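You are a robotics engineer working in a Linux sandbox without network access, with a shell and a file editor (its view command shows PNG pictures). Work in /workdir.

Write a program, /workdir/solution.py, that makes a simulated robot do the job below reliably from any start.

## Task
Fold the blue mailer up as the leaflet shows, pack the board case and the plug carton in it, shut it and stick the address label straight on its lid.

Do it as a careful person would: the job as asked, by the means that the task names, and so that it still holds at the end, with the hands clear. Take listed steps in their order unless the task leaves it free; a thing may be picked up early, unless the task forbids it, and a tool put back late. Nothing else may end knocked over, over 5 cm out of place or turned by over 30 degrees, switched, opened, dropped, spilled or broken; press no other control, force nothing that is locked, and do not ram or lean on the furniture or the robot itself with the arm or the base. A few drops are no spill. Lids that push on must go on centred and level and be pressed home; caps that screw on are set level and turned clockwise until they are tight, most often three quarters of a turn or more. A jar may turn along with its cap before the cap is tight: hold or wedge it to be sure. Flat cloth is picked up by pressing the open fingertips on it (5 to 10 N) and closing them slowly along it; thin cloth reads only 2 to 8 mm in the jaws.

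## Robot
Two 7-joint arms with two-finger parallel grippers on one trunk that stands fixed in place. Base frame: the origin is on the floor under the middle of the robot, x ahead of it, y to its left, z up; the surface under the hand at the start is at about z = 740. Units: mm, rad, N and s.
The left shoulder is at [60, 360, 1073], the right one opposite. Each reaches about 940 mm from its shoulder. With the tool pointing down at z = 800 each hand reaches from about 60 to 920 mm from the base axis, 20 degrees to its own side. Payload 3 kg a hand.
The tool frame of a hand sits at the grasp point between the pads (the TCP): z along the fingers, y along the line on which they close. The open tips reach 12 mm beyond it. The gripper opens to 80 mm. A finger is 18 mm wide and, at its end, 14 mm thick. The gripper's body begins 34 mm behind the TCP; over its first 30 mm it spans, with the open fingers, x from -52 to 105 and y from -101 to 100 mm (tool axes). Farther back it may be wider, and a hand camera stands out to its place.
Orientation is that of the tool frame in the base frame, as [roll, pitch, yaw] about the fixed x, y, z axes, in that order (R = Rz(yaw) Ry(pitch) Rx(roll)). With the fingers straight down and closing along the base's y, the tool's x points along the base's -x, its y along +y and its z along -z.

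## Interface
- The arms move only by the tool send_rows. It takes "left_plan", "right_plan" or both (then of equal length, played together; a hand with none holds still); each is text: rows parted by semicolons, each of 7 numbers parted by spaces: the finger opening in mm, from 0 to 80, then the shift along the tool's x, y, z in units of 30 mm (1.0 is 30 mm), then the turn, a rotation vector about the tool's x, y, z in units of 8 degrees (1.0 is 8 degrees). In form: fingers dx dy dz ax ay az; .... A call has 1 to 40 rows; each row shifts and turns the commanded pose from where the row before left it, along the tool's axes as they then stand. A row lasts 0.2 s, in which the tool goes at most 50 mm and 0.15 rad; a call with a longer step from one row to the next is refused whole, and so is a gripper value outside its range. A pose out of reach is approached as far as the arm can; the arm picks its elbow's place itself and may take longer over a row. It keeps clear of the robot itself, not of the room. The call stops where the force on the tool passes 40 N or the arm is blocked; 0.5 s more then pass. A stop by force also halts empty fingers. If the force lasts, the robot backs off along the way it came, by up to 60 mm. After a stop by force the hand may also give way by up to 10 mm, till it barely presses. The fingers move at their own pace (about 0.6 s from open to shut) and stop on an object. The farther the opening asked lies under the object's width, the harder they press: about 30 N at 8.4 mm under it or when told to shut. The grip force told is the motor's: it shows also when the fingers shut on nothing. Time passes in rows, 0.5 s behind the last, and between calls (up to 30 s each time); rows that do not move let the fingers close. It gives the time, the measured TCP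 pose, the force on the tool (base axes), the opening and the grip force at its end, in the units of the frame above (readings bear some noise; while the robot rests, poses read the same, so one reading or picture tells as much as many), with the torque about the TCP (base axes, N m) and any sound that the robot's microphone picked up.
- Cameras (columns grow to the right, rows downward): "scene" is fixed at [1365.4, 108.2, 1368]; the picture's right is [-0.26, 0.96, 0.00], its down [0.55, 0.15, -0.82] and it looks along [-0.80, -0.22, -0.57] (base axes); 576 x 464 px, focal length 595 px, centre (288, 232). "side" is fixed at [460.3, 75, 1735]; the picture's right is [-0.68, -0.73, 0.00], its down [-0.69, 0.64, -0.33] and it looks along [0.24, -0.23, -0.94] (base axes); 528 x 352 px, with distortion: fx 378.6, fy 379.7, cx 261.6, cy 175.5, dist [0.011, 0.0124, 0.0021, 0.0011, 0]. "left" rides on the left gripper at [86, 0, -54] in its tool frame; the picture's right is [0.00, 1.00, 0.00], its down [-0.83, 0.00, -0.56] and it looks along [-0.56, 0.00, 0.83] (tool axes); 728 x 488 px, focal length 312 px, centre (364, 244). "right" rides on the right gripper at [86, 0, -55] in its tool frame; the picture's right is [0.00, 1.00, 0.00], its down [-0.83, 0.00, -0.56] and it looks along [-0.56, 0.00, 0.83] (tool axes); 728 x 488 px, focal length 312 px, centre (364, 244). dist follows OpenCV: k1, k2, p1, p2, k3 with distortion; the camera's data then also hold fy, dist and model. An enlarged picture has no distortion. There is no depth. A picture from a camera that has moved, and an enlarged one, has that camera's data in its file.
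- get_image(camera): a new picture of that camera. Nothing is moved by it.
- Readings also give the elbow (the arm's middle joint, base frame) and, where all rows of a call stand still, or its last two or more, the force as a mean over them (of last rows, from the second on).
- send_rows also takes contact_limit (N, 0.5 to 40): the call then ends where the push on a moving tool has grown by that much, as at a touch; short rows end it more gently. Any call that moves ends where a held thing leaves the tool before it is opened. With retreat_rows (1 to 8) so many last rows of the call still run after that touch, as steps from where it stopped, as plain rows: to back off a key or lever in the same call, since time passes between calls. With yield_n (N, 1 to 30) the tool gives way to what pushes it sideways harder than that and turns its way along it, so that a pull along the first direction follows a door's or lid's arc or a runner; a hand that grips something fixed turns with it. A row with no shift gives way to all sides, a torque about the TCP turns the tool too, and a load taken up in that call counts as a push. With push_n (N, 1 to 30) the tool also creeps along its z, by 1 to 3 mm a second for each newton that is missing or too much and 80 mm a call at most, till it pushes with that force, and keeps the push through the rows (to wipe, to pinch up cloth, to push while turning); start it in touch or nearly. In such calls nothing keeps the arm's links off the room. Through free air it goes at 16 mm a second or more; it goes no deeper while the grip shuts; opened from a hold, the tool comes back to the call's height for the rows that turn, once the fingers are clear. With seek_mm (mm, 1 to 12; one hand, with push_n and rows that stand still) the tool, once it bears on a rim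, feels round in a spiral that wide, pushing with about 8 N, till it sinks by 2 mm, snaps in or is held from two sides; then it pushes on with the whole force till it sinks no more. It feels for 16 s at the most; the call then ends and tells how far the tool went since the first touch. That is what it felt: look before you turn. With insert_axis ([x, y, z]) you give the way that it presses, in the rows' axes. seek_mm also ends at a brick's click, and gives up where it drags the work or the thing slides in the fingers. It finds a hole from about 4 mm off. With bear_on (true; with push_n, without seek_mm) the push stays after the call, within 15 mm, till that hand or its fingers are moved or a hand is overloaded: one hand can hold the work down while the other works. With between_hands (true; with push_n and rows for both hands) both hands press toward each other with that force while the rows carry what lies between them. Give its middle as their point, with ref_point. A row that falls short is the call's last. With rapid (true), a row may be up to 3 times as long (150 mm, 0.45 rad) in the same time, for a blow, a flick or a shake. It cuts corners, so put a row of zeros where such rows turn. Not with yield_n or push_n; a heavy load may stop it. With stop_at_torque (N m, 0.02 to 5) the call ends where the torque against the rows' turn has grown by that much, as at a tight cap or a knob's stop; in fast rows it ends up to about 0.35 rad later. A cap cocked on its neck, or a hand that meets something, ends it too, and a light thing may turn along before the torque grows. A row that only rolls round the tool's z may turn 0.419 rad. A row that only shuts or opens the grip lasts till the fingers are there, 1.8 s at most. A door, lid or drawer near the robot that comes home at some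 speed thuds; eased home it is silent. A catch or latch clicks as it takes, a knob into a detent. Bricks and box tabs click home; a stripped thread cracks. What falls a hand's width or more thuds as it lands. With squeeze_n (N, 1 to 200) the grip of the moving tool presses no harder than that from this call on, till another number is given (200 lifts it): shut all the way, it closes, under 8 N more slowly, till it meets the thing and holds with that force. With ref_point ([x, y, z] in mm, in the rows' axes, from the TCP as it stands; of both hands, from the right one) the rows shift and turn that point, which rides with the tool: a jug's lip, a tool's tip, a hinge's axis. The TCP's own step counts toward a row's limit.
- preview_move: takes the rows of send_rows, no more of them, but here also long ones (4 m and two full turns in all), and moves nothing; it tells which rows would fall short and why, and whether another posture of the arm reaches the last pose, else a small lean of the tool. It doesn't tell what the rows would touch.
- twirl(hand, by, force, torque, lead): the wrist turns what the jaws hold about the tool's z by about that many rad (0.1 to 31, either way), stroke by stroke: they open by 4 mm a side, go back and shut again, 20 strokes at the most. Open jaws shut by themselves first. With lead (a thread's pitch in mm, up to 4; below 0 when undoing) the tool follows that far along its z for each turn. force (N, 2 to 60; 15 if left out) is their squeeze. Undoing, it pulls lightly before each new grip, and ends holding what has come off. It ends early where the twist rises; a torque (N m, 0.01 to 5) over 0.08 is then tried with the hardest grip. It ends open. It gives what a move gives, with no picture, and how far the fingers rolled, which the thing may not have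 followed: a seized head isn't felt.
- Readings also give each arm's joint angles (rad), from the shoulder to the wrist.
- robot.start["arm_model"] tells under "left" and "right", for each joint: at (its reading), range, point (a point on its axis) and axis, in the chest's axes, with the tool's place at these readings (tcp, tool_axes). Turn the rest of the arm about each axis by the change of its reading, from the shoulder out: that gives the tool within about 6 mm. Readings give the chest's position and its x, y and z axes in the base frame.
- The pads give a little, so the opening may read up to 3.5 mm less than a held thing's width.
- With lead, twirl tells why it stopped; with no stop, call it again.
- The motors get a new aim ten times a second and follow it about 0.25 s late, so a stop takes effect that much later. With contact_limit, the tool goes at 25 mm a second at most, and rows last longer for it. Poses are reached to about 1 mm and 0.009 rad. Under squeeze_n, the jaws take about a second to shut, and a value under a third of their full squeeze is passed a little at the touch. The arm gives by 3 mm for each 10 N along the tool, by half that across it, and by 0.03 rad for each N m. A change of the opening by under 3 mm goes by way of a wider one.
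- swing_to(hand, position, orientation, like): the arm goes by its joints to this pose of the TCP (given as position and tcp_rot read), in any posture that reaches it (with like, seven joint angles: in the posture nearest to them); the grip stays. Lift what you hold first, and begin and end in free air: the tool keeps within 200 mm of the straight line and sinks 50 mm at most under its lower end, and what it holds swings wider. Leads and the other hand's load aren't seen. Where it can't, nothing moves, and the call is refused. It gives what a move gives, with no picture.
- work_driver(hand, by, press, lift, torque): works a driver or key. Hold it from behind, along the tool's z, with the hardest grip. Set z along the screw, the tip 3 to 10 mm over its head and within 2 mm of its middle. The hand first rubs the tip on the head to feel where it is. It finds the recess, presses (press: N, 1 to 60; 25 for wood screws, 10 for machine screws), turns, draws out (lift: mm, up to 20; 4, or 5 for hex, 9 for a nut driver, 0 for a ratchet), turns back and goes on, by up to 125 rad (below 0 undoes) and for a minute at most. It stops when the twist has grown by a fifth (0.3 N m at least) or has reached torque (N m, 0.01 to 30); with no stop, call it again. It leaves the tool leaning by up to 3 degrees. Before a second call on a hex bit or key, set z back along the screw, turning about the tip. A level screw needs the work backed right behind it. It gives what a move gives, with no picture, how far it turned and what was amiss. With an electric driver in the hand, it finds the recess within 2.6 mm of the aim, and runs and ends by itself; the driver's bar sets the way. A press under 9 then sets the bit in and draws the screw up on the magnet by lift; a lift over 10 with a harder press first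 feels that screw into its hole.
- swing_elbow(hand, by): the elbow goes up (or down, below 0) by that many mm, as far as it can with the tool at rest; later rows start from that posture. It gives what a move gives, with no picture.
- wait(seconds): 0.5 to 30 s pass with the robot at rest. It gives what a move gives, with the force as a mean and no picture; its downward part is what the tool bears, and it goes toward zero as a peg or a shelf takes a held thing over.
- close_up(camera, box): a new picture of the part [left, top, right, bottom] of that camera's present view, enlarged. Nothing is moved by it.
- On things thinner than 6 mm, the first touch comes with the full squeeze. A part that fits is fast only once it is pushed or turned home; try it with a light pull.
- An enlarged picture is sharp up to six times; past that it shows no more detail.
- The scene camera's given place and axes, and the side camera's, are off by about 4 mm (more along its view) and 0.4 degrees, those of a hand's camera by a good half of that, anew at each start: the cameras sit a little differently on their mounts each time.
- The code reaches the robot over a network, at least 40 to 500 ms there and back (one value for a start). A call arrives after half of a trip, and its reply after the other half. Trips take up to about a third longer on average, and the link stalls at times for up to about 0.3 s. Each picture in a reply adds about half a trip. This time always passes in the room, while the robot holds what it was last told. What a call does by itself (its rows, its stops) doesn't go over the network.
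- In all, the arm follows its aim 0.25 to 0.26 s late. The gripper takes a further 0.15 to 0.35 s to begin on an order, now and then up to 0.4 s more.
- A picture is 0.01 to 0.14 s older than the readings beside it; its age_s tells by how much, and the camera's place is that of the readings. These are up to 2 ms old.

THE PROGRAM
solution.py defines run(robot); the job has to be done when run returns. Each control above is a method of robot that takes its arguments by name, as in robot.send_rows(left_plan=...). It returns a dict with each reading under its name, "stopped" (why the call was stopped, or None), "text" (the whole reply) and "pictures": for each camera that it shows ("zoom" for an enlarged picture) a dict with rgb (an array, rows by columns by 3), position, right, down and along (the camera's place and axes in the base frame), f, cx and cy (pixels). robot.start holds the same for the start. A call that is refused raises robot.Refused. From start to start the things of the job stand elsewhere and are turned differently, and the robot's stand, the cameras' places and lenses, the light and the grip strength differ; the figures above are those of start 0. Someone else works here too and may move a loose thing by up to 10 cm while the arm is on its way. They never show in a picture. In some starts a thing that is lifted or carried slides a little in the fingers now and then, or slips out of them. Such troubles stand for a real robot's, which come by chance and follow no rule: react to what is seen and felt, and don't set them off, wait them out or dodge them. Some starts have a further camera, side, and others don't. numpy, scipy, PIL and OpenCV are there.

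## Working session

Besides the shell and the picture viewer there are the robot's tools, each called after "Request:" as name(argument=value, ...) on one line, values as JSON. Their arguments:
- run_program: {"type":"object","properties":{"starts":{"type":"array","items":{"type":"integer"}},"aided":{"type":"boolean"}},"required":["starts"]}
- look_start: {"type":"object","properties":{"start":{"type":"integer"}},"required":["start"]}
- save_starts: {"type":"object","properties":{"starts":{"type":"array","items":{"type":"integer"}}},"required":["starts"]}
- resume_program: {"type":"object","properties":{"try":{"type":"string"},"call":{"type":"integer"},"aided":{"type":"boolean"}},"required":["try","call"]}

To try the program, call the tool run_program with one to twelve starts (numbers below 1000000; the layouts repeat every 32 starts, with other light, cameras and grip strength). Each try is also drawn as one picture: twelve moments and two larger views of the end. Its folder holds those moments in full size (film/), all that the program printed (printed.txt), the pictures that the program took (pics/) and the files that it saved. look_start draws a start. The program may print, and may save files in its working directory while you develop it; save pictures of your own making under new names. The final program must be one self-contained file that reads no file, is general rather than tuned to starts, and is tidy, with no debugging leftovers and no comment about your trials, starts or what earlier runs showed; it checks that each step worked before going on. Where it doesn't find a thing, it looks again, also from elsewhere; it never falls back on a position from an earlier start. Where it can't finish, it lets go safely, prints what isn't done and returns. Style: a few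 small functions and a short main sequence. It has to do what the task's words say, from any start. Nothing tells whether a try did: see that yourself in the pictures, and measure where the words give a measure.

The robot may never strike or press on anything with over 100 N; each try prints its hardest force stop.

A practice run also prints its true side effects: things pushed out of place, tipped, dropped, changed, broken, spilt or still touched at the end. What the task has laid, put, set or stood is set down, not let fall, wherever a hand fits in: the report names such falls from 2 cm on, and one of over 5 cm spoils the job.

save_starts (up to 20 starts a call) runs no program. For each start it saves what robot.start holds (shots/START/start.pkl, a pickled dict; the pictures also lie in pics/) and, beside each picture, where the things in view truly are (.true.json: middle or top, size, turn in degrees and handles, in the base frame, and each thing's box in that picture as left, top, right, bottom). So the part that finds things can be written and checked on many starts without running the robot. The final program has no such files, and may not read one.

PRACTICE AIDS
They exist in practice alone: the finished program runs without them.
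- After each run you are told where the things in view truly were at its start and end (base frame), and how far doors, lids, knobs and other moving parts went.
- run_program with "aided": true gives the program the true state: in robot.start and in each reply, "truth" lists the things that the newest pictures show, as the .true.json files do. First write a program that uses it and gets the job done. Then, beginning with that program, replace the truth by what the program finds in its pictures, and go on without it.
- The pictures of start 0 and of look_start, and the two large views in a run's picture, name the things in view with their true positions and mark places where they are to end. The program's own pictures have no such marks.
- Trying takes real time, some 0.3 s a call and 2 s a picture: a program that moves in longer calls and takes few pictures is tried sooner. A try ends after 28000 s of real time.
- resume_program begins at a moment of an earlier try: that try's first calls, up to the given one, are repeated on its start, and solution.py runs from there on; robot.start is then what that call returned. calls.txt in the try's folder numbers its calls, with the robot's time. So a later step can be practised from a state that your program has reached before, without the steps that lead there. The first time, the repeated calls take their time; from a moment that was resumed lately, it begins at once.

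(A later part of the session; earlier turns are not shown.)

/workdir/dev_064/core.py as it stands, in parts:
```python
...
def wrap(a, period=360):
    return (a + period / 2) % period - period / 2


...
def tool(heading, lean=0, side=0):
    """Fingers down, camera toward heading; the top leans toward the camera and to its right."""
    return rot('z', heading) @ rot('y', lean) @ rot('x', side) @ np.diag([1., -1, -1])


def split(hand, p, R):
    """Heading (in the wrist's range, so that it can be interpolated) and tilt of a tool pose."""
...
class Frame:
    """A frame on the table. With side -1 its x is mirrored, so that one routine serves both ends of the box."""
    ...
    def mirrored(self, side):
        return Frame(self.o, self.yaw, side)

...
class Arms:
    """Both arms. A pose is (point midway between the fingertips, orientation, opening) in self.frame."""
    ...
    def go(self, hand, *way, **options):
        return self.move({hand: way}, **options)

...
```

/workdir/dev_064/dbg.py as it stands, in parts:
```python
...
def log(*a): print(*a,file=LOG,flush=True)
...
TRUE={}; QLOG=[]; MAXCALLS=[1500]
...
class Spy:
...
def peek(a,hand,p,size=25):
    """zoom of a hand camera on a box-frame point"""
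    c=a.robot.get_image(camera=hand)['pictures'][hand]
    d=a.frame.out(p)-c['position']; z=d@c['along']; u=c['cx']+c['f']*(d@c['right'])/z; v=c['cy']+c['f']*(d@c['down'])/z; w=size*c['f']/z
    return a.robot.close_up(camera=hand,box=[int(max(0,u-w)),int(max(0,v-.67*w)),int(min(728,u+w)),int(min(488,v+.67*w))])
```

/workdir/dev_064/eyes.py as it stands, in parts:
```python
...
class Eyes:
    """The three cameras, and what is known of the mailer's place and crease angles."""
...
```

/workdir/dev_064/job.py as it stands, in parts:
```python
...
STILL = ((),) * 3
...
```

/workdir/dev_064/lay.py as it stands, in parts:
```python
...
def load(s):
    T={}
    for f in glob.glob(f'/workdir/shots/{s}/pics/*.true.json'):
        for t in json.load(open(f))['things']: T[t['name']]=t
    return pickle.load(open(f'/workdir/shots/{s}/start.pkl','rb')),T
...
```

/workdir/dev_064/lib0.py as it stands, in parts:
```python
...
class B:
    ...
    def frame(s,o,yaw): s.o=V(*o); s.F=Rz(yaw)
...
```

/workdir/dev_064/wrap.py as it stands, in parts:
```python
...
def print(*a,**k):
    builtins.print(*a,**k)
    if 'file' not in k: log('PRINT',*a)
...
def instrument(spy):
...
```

```bash
cd /workdir; for s in 45 49 51 53 54 55 72; do echo "== $s"; awk '/^STEP 6/{p=1} /^STEP 7/{p=0} p' runs/064_start$s/log.txt | grep -E 'straddle|lock_side' | head -12 | sed -E 's/ q\[[^]]*\]//; s/<roll_side//; s/\|.*(click).*/ CLICK/' | cut -c1-140; done | head -100
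```

```text
== 45
#186 straddle t457 L[87.9 7.1 48.3] g70 f[0.2 -0.6 2.9] fr[-4 0 4] Ir=13 Tr=98  
#187 straddle t459 L[76.9 6.1 47.7] g46 f[0.6 -0.3 2.7] fr[0 0 5] Ir=17 M[550,12,741]/-90/0  
#188 straddle t461 L[79.2 6.7 39.4] g37 f[-1.7 -0.5 2.2] fr[1 0 4] Ir=36  
#189 straddle t462 L[82.6 5.4 35.2] g28 f[-1.5 0.1 2.3] fr[-2 0 4] Ir=51 efr=93  
#190 lock_side t465 L[84.1 6.2 33. ] g25 f[-0. 0.3 0.4] fr[-1 0 5] Ir=59 M[551,13,741]/-90/0 efr=90  
#191 lock_side t467 L[85.4 6.4 33.5] g22 f[-2.6 -0.1 3.1] fr[0 1 5] Ir=67 Tr=94  
#192 lock_side t469 L[87.5 6.1 34.7] g16 f[0. -1.3 2.9] fr[0 0 5] Ir=87 Tr=81  
#193 lock_side t471 L[87.9 6. 34.3] g14 f[-1.9 -0.6 4.4] fr[0 0 5] Ir=95 Tr=76  
#194 lock_side t472 L[88.4 5.9 34.7] g12 f[-4.2 0.9 3.1] fr[1 1 4] Ir=110 Tr=70  
#195 lock_side t475 L[90.3 5.9 33.9] g10 f[-1.7 -3.3 2.7] fr[3 1 5] Ir=100 Tr=80  heard: click, click
#196 lock_side t480 L[87.8 6.2 74.7] g0 f[0.2 0.5 -0.3] fr[1 1 5] M[551,13,742]/-90/0  
#197 lock_side t482 L[86.9 5.8 66.6] g0 f[0.1 -0.2 2.7] fr[0 0 5] Ir=98 Tr=82 M[551,13,741]/-90/0  
== 49
#184 straddle t432 L[89. 6.7 48.1] g70 f[-1.6 -1. 3.4] fr[-4 0 8] Ir=14 Tr=98 M[541,-41,741]/-91/0  
#185 straddle t434 L[79. 7. 48.4] g46 f[0.5 0.3 3.1] fr[-2 0 8] Ir=18 M[541,-40,741]/-91/0  
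#186 straddle t436 L[81. 6.3 40.1] g37 f[-1.1 0.9 1.6] fr[-2 0 6] Ir=38 M[541,-39,741]/-91/0 efr=94  
#187 straddle t437 L[83.7 6.1 35.7] g29 f[-0.8 -0.8 2.7] fr[-1 0 7] Ir=52 efr=92  
#188 lock_side t440 L[85.4 6.4 33.2] g23 f[-0.1 -0.3 0.4] fr[0 0 8] Ir=62 M[541,-39,742]/-91/0 efr=90  
#189 lock_side t441 L[85.5 6.2 33.9] g20 f[-2.8 0.2 1.2] fr[0 0 7] Ir=77 Tr=86  
#190 lock_side t443 L[87.6 6.1 34.6] g15 f[-2.3 -2.3 2. ] fr[-1 0 7] Ir=94 Tr=76 M[541,-39,741]/-90/0  
#191 lock_side t445 L[88.1 6.3 34.5] g13 f[-0.7 -0.2 3.2] fr[0 0 6] Ir=100 Tr=73  
#192 lock_side t447 L[88.1 5.9 34.3] g12 f[-3.8 0.8 1.6] fr[0 0 7] Ir=111 Tr=69  
#193 lock_side t449 L[90.7 6. 33.6] g9 f[-1.5 -0.4 -0.4] fr[1 -1 7] Ir=100 Tr=80 M[541,-38,742]/-90/0  heard: click, click
#194 lock_side t454 L[85.7 6.8 73.4] g0 f[-1. 0.6 0.3] fr[1 1 7] M[541,-38,742]/-91/0  
#195 lock_side t455 L[86. 6.2 66.8] g0 f[0.5 -1. 2. ] fr[1 0 6] M[541,-38,741]/-91/0  
== 51
#182 straddle t470 L[87.9 6.1 47.7] g70 f[0.1 -0.9 3.4] fr[-2 0 7] Ir=13 Tr=98 M[561,8,741]/-89/0  
#183 straddle t472 L[76.7 7.3 47.3] g46 f[0.5 0.7 2.3] fr[-1 0 7] Ir=18 M[561,8,741]/-90/0  
#184 straddle t474 L[79.2 6.5 39.8] g38 f[-0.5 -0.3 1.6] fr[-1 0 5] Ir=35 efr=94  
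#185 straddle t476 L[83.2 6.7 35.1] g29 f[-1.3 -0.8 2.4] fr[-1 0 6] Ir=50 M[561,9,741]/-90/0  
#186 lock_side t478 L[84.5 6.8 33.1] g24 f[2.8 -1. 3.8] fr[-1 0 5] Ir=58 efr=92  
#187 lock_side t480 L[85.9 6.7 33.8] g20 f[2.3 -2. 5.1] fr[0 -1 7] Ir=78 Tr=85 M[561,8,741]/-89/0 ebr=92  
#188 lock_side t482 L[87.3 6.5 34.5] g17 f[-0.6 0.3 1.3] Ir=90 Tr=77 M[560,8,742]/-89/0 ebr=90 efr=90 stopped in row 4 (left hand): the held
#189 lock_side t484 R[-51.3 55.9 39. ] g3 f[0. -1.6 6.3] Ir=92 M[561,8,742]/-90/0  
#190 lock_side t486 L[87.6 6.7 34. ] g15 f[-0.2 1.6 1.7] fr[1 -1 6] M[561,8,741]/-89/0  
#191 lock_side t488 L[88.6 6.7 34.4] g12 f[0.8 1. 4.4] fr[0 -1 7] Ir=106 Tr=70  
#192 lock_side t490 L[88. 6.5 34.4] g11 f[-4.5 -0.9 6. ] fr[1 1 7] Ir=113 Tr=67 M[561,8,742]/-89/0  
#193 lock_side t493 L[89.8 6.2 33.5] g9 f[-0.1 -1.7 3.3] fr[1 1 6] Ir=102 Tr=79 M[561,8,741]/-89/0  
== 53
#191 straddle t491 L[88. 5. 46.8] g70 f[-0.4 -1.8 3.5] fr[-2 0 5] Ir=14 Tr=99  
#192 straddle t493 L[77. 6.8 45.6] g46 f[0.1 -0.4 2.4] fr[0 -1 7] Ir=21 M[605,9,741]/-90/0  
#193 straddle t495 L[79.9 5.3 38.8] g38 f[-2.2 0.2 1.3] fr[0 -1 7] Ir=39 efr=94  
#194 straddle t497 L[82.5 5.9 34.9] g28 f[-1.1 -0.2 2.3] fr[-1 0 6] Ir=53  
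#195 lock_side t499 L[83.1 5.4 33.2] g24 f[-0.9 0.1 1.8] fr[-1 -1 8] Ir=60  
#196 lock_side t501 L[84.7 5.7 34.2] g19 f[-3.5 -1. 3.1] fr[0 0 7] Ir=78 Tr=85 efr=92  
#197 lock_side t502 L[87.9 6.2 34.5] g16 f[0.3 -1. 0. ] Ir=98 Tr=74 M[605,10,742]/-90/0 efr=90 stopped in row 5 (left hand): the held thing 
#198 lock_side t505 R[-53.1 55.2 39.3] g3 f[-0.2 0.4 8. ] Ir=93 Tr=77 M[605,9,741]/-90/0  
#199 lock_side t506 L[86. 5.7 35. ] g15 f[2. -1.7 4. ] fr[0 1 7] Ir=95 Tr=75  
#200 lock_side t508 L[87. 5.9 34.9] g12 f[-0.2 -2.3 5.6] fr[0 0 6] Ir=101 Tr=72  
#201 lock_side t510 L[87. 5.6 34.8] g12 f[-2.7 0.2 4.2] fr[0 1 6] Ir=112 Tr=68  
#202 lock_side t513 L[88.8 5.2 34.1] g9 f[-1.1 0.1 -0.7] fr[0 0 8] Ir=101 Tr=80  
== 54
#191 straddle t487 L[88. 5.9 48.1] g70 f[-1. -1.5 1.4] fr[-2 1 4] Ir=12 Tr=98  
#192 straddle t489 L[77.4 6.7 48. ] g46 f[0.2 0.8 2.2] fr[0 1 4] Ir=15 M[551,9,741]/-90/0  
#193 straddle t491 L[80.3 5.9 39.6] g38 f[-1.3 -0.8 0.9] fr[1 0 4] Ir=35 M[551,10,741]/-90/0  
#194 straddle t493 L[82.9 6.5 35.2] g29 f[-1.9 0.5 2.2] fr[0 0 3] Ir=49 efr=93  
#195 lock_side t496 L[85.5 6. 32.9] g23 f[2.8 0.1 0.5] fr[0 1 5] Ir=60 M[551,9,742]/-90/0 efr=90  
#196 lock_side t497 L[86.5 5.8 34.4] g20 f[-1.7 -0.2 0.9] fr[-1 1 4] Ir=73 Tr=89  
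#197 lock_side t500 L[88.1 6. 34.4] g15 f[1.5 -2. 3.8] fr[-1 1 4] Ir=94 Tr=75 M[551,9,741]/-90/0  
#198 lock_side t502 L[89.2 6.1 34.4] g12 f[0.8 0.2 3.7] fr[0 1 6] Ir=103 Tr=71  
#199 lock_side t504 L[88.9 6.1 34.6] g12 f[-3.1 0.8 2.3] fr[0 1 4] Ir=114 Tr=66 M[551,9,742]/-90/0  
#200 lock_side t506 L[91.2 5.9 33.8] g9 f[0.5 -0.3 0.2] fr[0 1 5] Ir=101 Tr=79  
#201 lock_side t508 L[90.9 6. 33.8] g9 f[1.9 -2.2 1.9] fr[0 1 5]   
#202 lock_side t510 L[91.5 7.1 33.7] g10 f[1.5 1.4 2.5] fr[-1 0 5] M[552,9,742]/-90/0  heard: click, click
== 55
#187 straddle t430 L[87.9 6.2 48. ] g70 f[0.9 0.1 2.2] fr[-3 -1 8] Ir=13 Tr=98  
#188 straddle t432 L[76.3 6.7 48.4] g46 f[0.3 1.1 2.7] fr[-2 1 7] Ir=16 Or=88 M[554,8,741]/-90/0  
#189 straddle t433 L[79.8 6.8 39. ] g37 f[-3. 0.1 1.6] fr[-1 0 6] Ir=38 efr=91  
#190 straddle t435 L[83.7 6.9 34.8] g28 f[-1.8 -0.3 3.7] fr[0 2 8] Ir=53  
#191 lock_side t437 L[85.5 6.8 32.4] g23 f[1. 1.7 0.6] fr[-1 -1 8] Ir=67 Or=90 Tr=94  
#192 lock_side t438 L[86.3 6.6 34.3] g20 f[2.5 -1. 2.3] Ir=78 Tr=86 M[554,8,742]/-90/0 stopped in row 3 (left hand): the held thing left the
#193 lock_side t440 fl[3 -2 4] R[-51.8 57.9 39.3] g3 f[-1.1 4.2 5.9] Tr=84 M[554,8,741]/-90/0  
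#194 lock_side t441 L[86.4 6.7 34.3] g20 f[3.9 -2.2 5.5] fr[-2 4 7] Ir=80  
#195 lock_side t442 L[87.2 6.3 34.4] g15 f[2.6 -0.1 7. ] fr[-2 2 6] Ir=97 Tr=73  
#196 lock_side t444 L[88.5 6.7 33.9] g12 f[4. -2.9 7.9] fr[0 3 7] Ir=104 Tr=70  
#197 lock_side t446 L[88.3 6.4 34.1] g12 f[-1.8 1.5 6.8] fr[-2 3 8] Ir=115 Tr=65 M[554,8,742]/-90/0  
#198 lock_side t449 L[90.1 6. 33.1] g9 f[1.3 -1.2 3.9] fr[0 2 6] Ir=102 Tr=78 M[553,8,741]/-90/0  
== 72
#195 straddle t492 L[87.3 5.5 47.4] g71 f[1.1 -0.6 2.8] fr[-2 1 7] Ir=12 Tr=98  stops so far: 1, the hardest at 40 N
#196 straddle t494 L[76.5 6.3 47.7] g46 f[-0.5 0.5 2.4] fr[-2 0 6] Ir=16 M[556,11,741]/-90/0  stops so far: 1, the hardest at 40 N
#197 straddle t496 L[79.4 5.7 39.5] g38 f[-1.5 1. 1.4] fr[-1 1 7] Ir=35  stops so far: 1, the hardest at 40 N
#198 straddle t498 L[82.5 6. 34.7] g28 f[-1.2 -0.4 3.3] fr[-1 0 7] Ir=50  stops so far: 1, the hardest at 40 N
#199 lock_side t500 L[84.9 6.7 34.4] g24 f[2.7 1.7 2.2] fr[-1 0 7] Ir=59 M[556,12,741]/-90/0  stops so far: 1, the hardest at 40 N
#200 lock_side t501 L[85.7 6.2 34.7] g20 f[0.5 -0.2 2.8] fr[-2 0 6] Ir=72 Tr=90 M[556,11,741]/-90/0 ebr=92  stops so far: 1, the hardest at 
#201 lock_side t503 L[87.5 6.3 35. ] g17 f[-0.1 -1.5 3.4] Ir=85 Tr=81 M[556,12,742]/-90/0 ebr=90 efr=90 stopped in row 5 (left hand): the he
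#202 lock_side t505 R[-52. 56.1 39.6] g3 f[1.9 0.3 7.9] Ir=92 Tr=78 M[556,11,742]/-90/0  stops so far: 1, the hardest at 40 N
#203 lock_side t506 L[87.7 6.2 35.3] g15 f[0. -1.7 4.3] fr[3 1 7] M[556,11,741]/-90/0  stops so far: 1, the hardest at 40 N
#204 lock_side t509 L[88.6 6.3 35.4] g12 f[3.4 -4.2 6.2] fr[2 0 8] Ir=105 Tr=70  stops so far: 1, the hardest at 40 N
#205 lock_side t511 L[88. 6.4 35.7] g11 f[-3.2 -1.1 4.6] fr[4 1 8] Ir=115 Tr=65 M[556,11,742]/-90/0  stops so far: 1, the hardest at 40 N
#206 lock_side t513 L[89.7 6. 34.9] g9 f[-1.9 -0.8 3.6] fr[2 2 9] Ir=102 Tr=78 M[556,11,741]/-90/0  stops so far: 1, the hardest at 40 N
```

```bash
cd /workdir; ls runs/064_start58 runs/064_start58/pics | head -80 | tr '\n' ' '; sed -n '185,200p' runs/064_start58/calls.txt | cut -c1-150; cat dev/t1.py dev/t2.py; cat dev/e7.py | head -40
```

```text
runs/064_start58: calls.txt film film.png log.txt pics printed.txt solution.py state0.pkl state111.pkl state146.pkl state16.pkl state174.pkl state212.pkl state229.pkl state55.pkl state73.pkl  runs/064_start58/pics: 000_left.json 000_left.png 000_right.json 000_right.png 000_scene.json 000_scene.png 000_side.json 000_side.png 001_scene.json 001_scene.png 002_left.json 002_left.png 003_right.json 003_right.png 005_scene.json 005_scene.png 006_left.json 006_left.png 007_right.json 007_right.png 009_scene.json 009_scene.png 010_left.json 010_left.png 011_right.json 011_right.png 015_scene.json 015_scene.png 016_left.json 016_left.png 017_right.json 017_right.png 020_scene.json 020_scene.png 021_left.json 021_left.png 022_right.json 022_right.png 066_scene.json 066_scene.png 067_left.json 067_left.png 068_right.json 068_right.png 088_scene.json 088_scene.png 089_left.json 089_left.png 090_right.json 090_right.png 101_scene.json 101_scene.png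 102_left.json 102_left.png 103_right.json 103_right.png 133_scene.json 133_scene.png 134_left.json 134_left.png 135_right.json 185 435.1 s send_rows
186 436.7 s send_rows
187 438.5 s send_rows
188 439.9 s send_rows
189 441.7 s send_rows
190 443.4 s send_rows
191 445.2 s send_rows
192 447.4 s send_rows
193 449.0 s send_rows
194 450.8 s send_rows
195 453.4 s send_rows
196 455.7 s send_rows
197 460.1 s send_rows
198 461.5 s send_rows
199 462.9 s send_rows
200 464.2 s send_rows
from vt import *
def top(v,c,yaw,z,w=150,h=120,s=3):
    X,Y=np.meshgrid(np.arange(-w/2,w/2,1/s),np.arange(h/2,-h/2,-1/s)); P=np.stack([X,Y,0*X],-1)@rot('z',yaw).T+vec(*c[:2],z)
    return pick(v.rgb,v.project(P)).astype('u1')
ims=[]
for run,tag,n,z in(('052_start0','16_above','board case',757),('052_start0','20_above','plug carton',756),('052_start7','16_above','board case',757),('058_start0','label','address label',815)):
    _,_,fixes=calibrate(run if run[:3]=='052' else '052_start0')
    L=look(run,tag)
    if not L: continue
    p,T,_=L[0]
    for c in CAMS: ims.append(top(View(c,p[c],fixes[c]),T[n]['centre'],T[n]['yaw'],z,*( (200,150,2.2) if z>800 else (150,112,3))))
sheet(ims,3,450)
from vt import *
from lay import load
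ims=[]
for s in(1,13,30,14,18,27):
    d,T=load(s); ims+=[d['pictures'][c]['rgb'] for c in CAMS]
sheet(ims,6,330)
for s in range(32):
    d,T=load(s); print(s,np.round(d['pictures']['scene']['position']),np.round(d['left_position']),np.round(d['right_position']),end=' | ' if s%2==0 else '\n')
FLOOR=Frame((0,0,740),0)
NLOOK=[0]
def look(a,tag,cams=('scene','side','left','right')):
    pics={}
    for c in cams:
        try: pics[c]=a.robot.get_image(camera=c)['pictures'][c]
        except a.robot.Refused: pass
    NLOOK[0]+=1
    for p in pics.values(): p['rgb']=cv2.imencode('.jpg',p['rgb'],[1,97,cv2.IMWRITE_JPEG_SAMPLING_FACTOR,cv2.IMWRITE_JPEG_SAMPLING_FACTOR_444])[1]
    pickle.dump((pics,dict(TRUE),{k:v for k,v in a.now.items() if k.startswith(HANDS)}),open(f'look{NLOOK[0]:02d}_{tag}.pkl','wb'))
    log('LOOK',tag,a.robot.truth(True))
def see_box(a,tag):
    look(a,tag); f=true_frame(); a.frame=Frame(f.o,a.frame.yaw+(f.yaw-a.frame.yaw+180)%360-180,a.frame.side)
def thing(n):
    t=TRUE[n]; return Frame((*t['centre'][:2],740),t['yaw']%360-180)
def at(T,x,y,yaw): return Frame(T.out((x,y,0)),T.yaw+yaw)
import cv2
def need(ok,what):
    if not ok: raise Trouble(what)
def job(a):
    MAXCALLS[0]=190
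    see_box(a,'wings'); a.go('right',((-200,30,260),tool(120)))
    swing_lid(a,'left','right'); crease_flap(a,'right'); look(a,'creased'); tuck_flap(a,'right'); look(a,'tucked'); press_lid(a,'left','right'); see_box(a,'shut'); need(ang('L')>88,'lid')
    box=a.frame.mirrored(1); a.frame=L=thing('address label')
    a.go('right',((40,20,170),tool(180,30)),*STILL); look(a,'label'); a.frame=thing('address label')
    peel_label(a,'right'); look(a,'peeled')
    a.frame=box; lay_label(a,'right','left',-19); look(a,'laid'); snap(a,size=100,at=(0,0,60))
    rub_label(a,'left',-19); see_box(a,'end'); snap(a,size=100,at=(0,0,60))
def run(robot):
    t0=time.time(); a=begin(robot)
    try: job(a); print('done',int(time.time()-t0))
    except Trouble as e: print('TROUBLE',e,int(time.time()-t0)); log('TROUBLE',e); snap(a)
```

```bash
cd /workdir; for d in runs/06[1-4]_start*; do s=${d#runs/}; awk -v s=$s '/^STEP (4|6) /{p=1;n=0;st=$2} /^STEP (5|7) /{p=0} p&&/^#/&&/lock_side/{n++; if($0~/click/){printf "%s st%s n=%d clk=%d; ", s,st,n,gsub(/click/,"")}} /^SEE mailer/{if(p==0){match($0,/\|\| .*/); t=substr($0,RSTART)}}' $d/log.txt; echo; done | cut -c1-160
```

```text
063_start36 st4 n=4 clk=2; 063_start36 st6 n=10 clk=2; 
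063_start37 st4 n=15 clk=2; 063_start37 st6 n=6 clk=2; 
063_start40 st4 n=12 clk=2; 063_start40 st6 n=6 clk=2; 
063_start42 st4 n=6 clk=2; 063_start42 st6 n=6 clk=2; 

063_start50 st4 n=10 clk=2; 063_start50 st6 n=6 clk=2; 

063_start62 st4 n=17 clk=2; 063_start62 st6 n=10 clk=2; 
064_start45 st4 n=6 clk=2; 064_start45 st6 n=6 clk=2; 
064_start49 st4 n=8 clk=2; 064_start49 st6 n=6 clk=2; 
064_start51 st4 n=8 clk=2; 064_start51 st6 n=10 clk=2; 

064_start53 st4 n=12 clk=2; 064_start53 st6 n=10 clk=2; 
064_start54 st4 n=8 clk=2; 064_start54 st6 n=8 clk=2; 
064_start55 st4 n=10 clk=2; 064_start55 st6 n=10 clk=2; 
064_start58 st4 n=8 clk=2; 
064_start72 st4 n=14 clk=2; 064_start72 st6 n=10 clk=2; 
064_start78 st4 n=8 clk=2; 064_start78 st6 n=6 clk=2; 
064_start82 st4 n=6 clk=2; 064_start82 st6 n=10 clk=2; 
064_start91 st4 n=10 clk=2; 064_start91 st6 n=10 clk=2; 
```

```bash
cd /workdir; cat > dev/x0.py <<'EOF'

def restore(robot,path,side=None):
    spy=Spy(robot); instrument(spy); a=Arms(spy); e=Eyes(spy); d=pickle.load(open('/workdir/runs/'+path,'rb'))
    F=lambda f:f and Frame(*f)
    e.shape,e.fixes,e.table,e.label=d['shape'],d['fixes'],F(d['table']),F(d['label']); e.corner=int(abs(wrap(e.table.yaw))>22)
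    a.frame=F(d['frame']); a.frame=a.frame.mirrored(side or a.frame.side)
    return a,e,d
def fine(a,keys): a.robot.get_image(camera='scene'); log('FINE',' '.join(f"{k}={TRUE[k]['now']:.2f}" for k in keys if k in TRUE), TRUE['blue mailer']['centre'])
EOF
cat dev/x0.py > dev/x1.py; cat >> dev/x1.py <<'EOF'
K='F B Or Tr Ir efr ebr Ol Tl Il efl ebl'.split()
def run(robot):
    a,e,d=restore(robot,'064_start58/state174.pkl',-1)
    a.aim['right']=d['aim']['right']; a.aim['left']=(*a.aim['left'][:2],0)
    fine(a,K); log(json.dumps([TRUE[k] for k in('Ir','Il','Tr')]))
    peek(a,'right',(87,0,10),70)
    a.go('left',(None,None,40),*STILL,((90,34,100),),((170,50,150),tool(60,11),60),*STILL)
    fine(a,K); peek(a,'right',(87,0,10),70); peek(a,'left',(87,0,40),80)
    a.go('left',((20,30,140),tool(150,25),60),*STILL)
    peek(a,'left',(87,25,3),35); peek(a,'left',(87,-25,3),35); peek(a,'right',(87,25,3),35);  peek(a,'right',(87,-25,3),35)
EOF
./mk dbg x1
```

```text
(no output)
```

Request:
resume_program(try="064_start58", call=196, aided=true)

```text
start 58: the program ran to its end; ended at 465 s after 18 calls; force stops 0; side effects: ship box front is still touched; picture: runs/065_start58/film.png
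truly, at the start (base frame, mm): blue mailer middle [540.0, -54.0, 741.0], turned -170.0 degrees; board case middle [828.0, -178.0, 748.0], turned -173.0 degrees; blue mailer inside top [540.0, -58.0, 743.0], turned -170.0 degrees; plug carton middle [820.0, 63.0, 748.0], turned -157.0 degrees; address label middle [356.0, -197.0, 815.0], turned -175.0 degrees; leaflet middle [645.0, -433.0, 873.0], turned 180.0 degrees; blue mailer left front ear middle [639.0, 49.0, 741.0], turned to -0.0 degrees (shut 90.0, open 0.0); blue mailer tuck flap middle [581.0, -302.0, 741.0], turned to -0.0 degrees (shut 90.0, open 0.0); blue mailer front wall middle [525.0, 31.0, 741.0], turned to 0.0 degrees (shut 90.0, open 0.0); blue mailer lid middle [568.0, -222.0, 741.0], turned to -0.0 degrees (shut 90.0, open 0.0); blue mailer left outer wall middle [661.0, -33.0, 741.0], turned to -0.0 degrees (shut 90.0, open 0.0); blue mailer right lid wing middle [466.0, -240.0, 741.0], turned to 0.0 degrees (shut 90.0, open 0.0); blue mailer left wall top middle [693.0, -28.0, 741.0], turned to 0.0 degrees (shut 90.0, open 0.0); blue mailer left lid wing middle [670.0, -205.0, 741.0], turned to 0.0 degrees (shut 90.0, open 0.0); blue mailer right front ear middle [412.0, 11.0, 741.0], turned to -0.0 degrees (shut 90.0, open 0.0); blue mailer left inner wall middle [725.0, -23.0, 741.0], turned to 0.0 degrees (shut 90.0, open 0.0)
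truly, at the end (base frame, mm): blue mailer middle [543.0, 7.0, 742.0], turned 90.0 degrees; board case middle [828.0, -178.0, 748.0], turned -173.0 degrees; blue mailer inside top [539.0, 7.0, 743.0], turned 90.0 degrees; plug carton middle [820.0, 63.0, 748.0], turned -157.0 degrees; address label middle [356.0, -197.0, 815.0], turned -175.0 degrees; blue mailer left front ear middle [576.0, -83.0, 770.0], turned to 89.5 degrees (shut 90.0, open 0.0); blue mailer front wall middle [600.0, 7.0, 771.0], turned to 89.5 degrees (shut 90.0, open 0.0); blue mailer left inner wall middle [544.0, -80.0, 772.0], turned to 91.5 degrees (shut 90.0, open 0.0); blue mailer left wall top middle [544.0, -83.0, 801.0], turned to 87.8 degrees (shut 90.0, open 0.0); blue mailer left outer wall middle [544.0, -87.0, 771.0], turned to 89.5 degrees (shut 90.0, open 0.0); blue mailer left back ear middle [513.0, -84.0, 769.0], turned to 89.5 degrees (shut 90.0, open 0.0); blue mailer right wall top middle [543.0, 97.0, 801.0], turned to 78.0 degrees (shut 90.0, open 0.0); blue mailer right lid wing middle [488.0, 110.0, 856.0], turned to -1.1 degrees (shut 90.0, open 0.0); blue mailer right front ear middle [574.0, 97.0, 770.0], turned to 89.5 degrees (shut 90.0, open 0.0); blue mailer back wall middle [487.0, 6.0, 771.0], turned to 91.2 degrees (shut 90.0, open 0.0); blue mailer tuck flap middle [491.0, 6.0, 936.0], turned to 0.6 degrees (shut 90.0, open 0.0)
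truly, parts that move: blue mailer left front ear turns from 90 (shut) to 0 (open) degrees: -0 at the start, -23.8 to 160 on the way, 89.5 at the end; blue mailer tuck flap turns from 90 (shut) to 0 (open) degrees: -0 at the start, -0 to 1.1 on the way, 0.6 at the end; blue mailer front wall turns from 90 (shut) to 0 (open) degrees: 0 at the start, 0 to 144.9 on the way, 89.5 at the end; blue mailer lid turns from 90 (shut) to 0 (open) degrees: -0 at the start, -5.3 to 7.7 on the way, 0.1 at the end; blue mailer left outer wall turns from 90 (shut) to 0 (open) degrees: -0 at the start, -0.6 to 90.5 on the way, 89.5 at the end; blue mailer right lid wing turns from 90 (shut) to 0 (open) degrees: 0 at the start, -2 to 0.1 on the way, -1.1 at the end; blue mailer left wall top turns from 90 (shut) to 0 (open) degrees: 0 at the start, 0 to 99.3 on the way, 87.8 at the end; blue mailer left lid wing turns from 90 (shut) to 0 (open) degrees: 0 at the start, 0 to 0 on the way, -0 at the end
```

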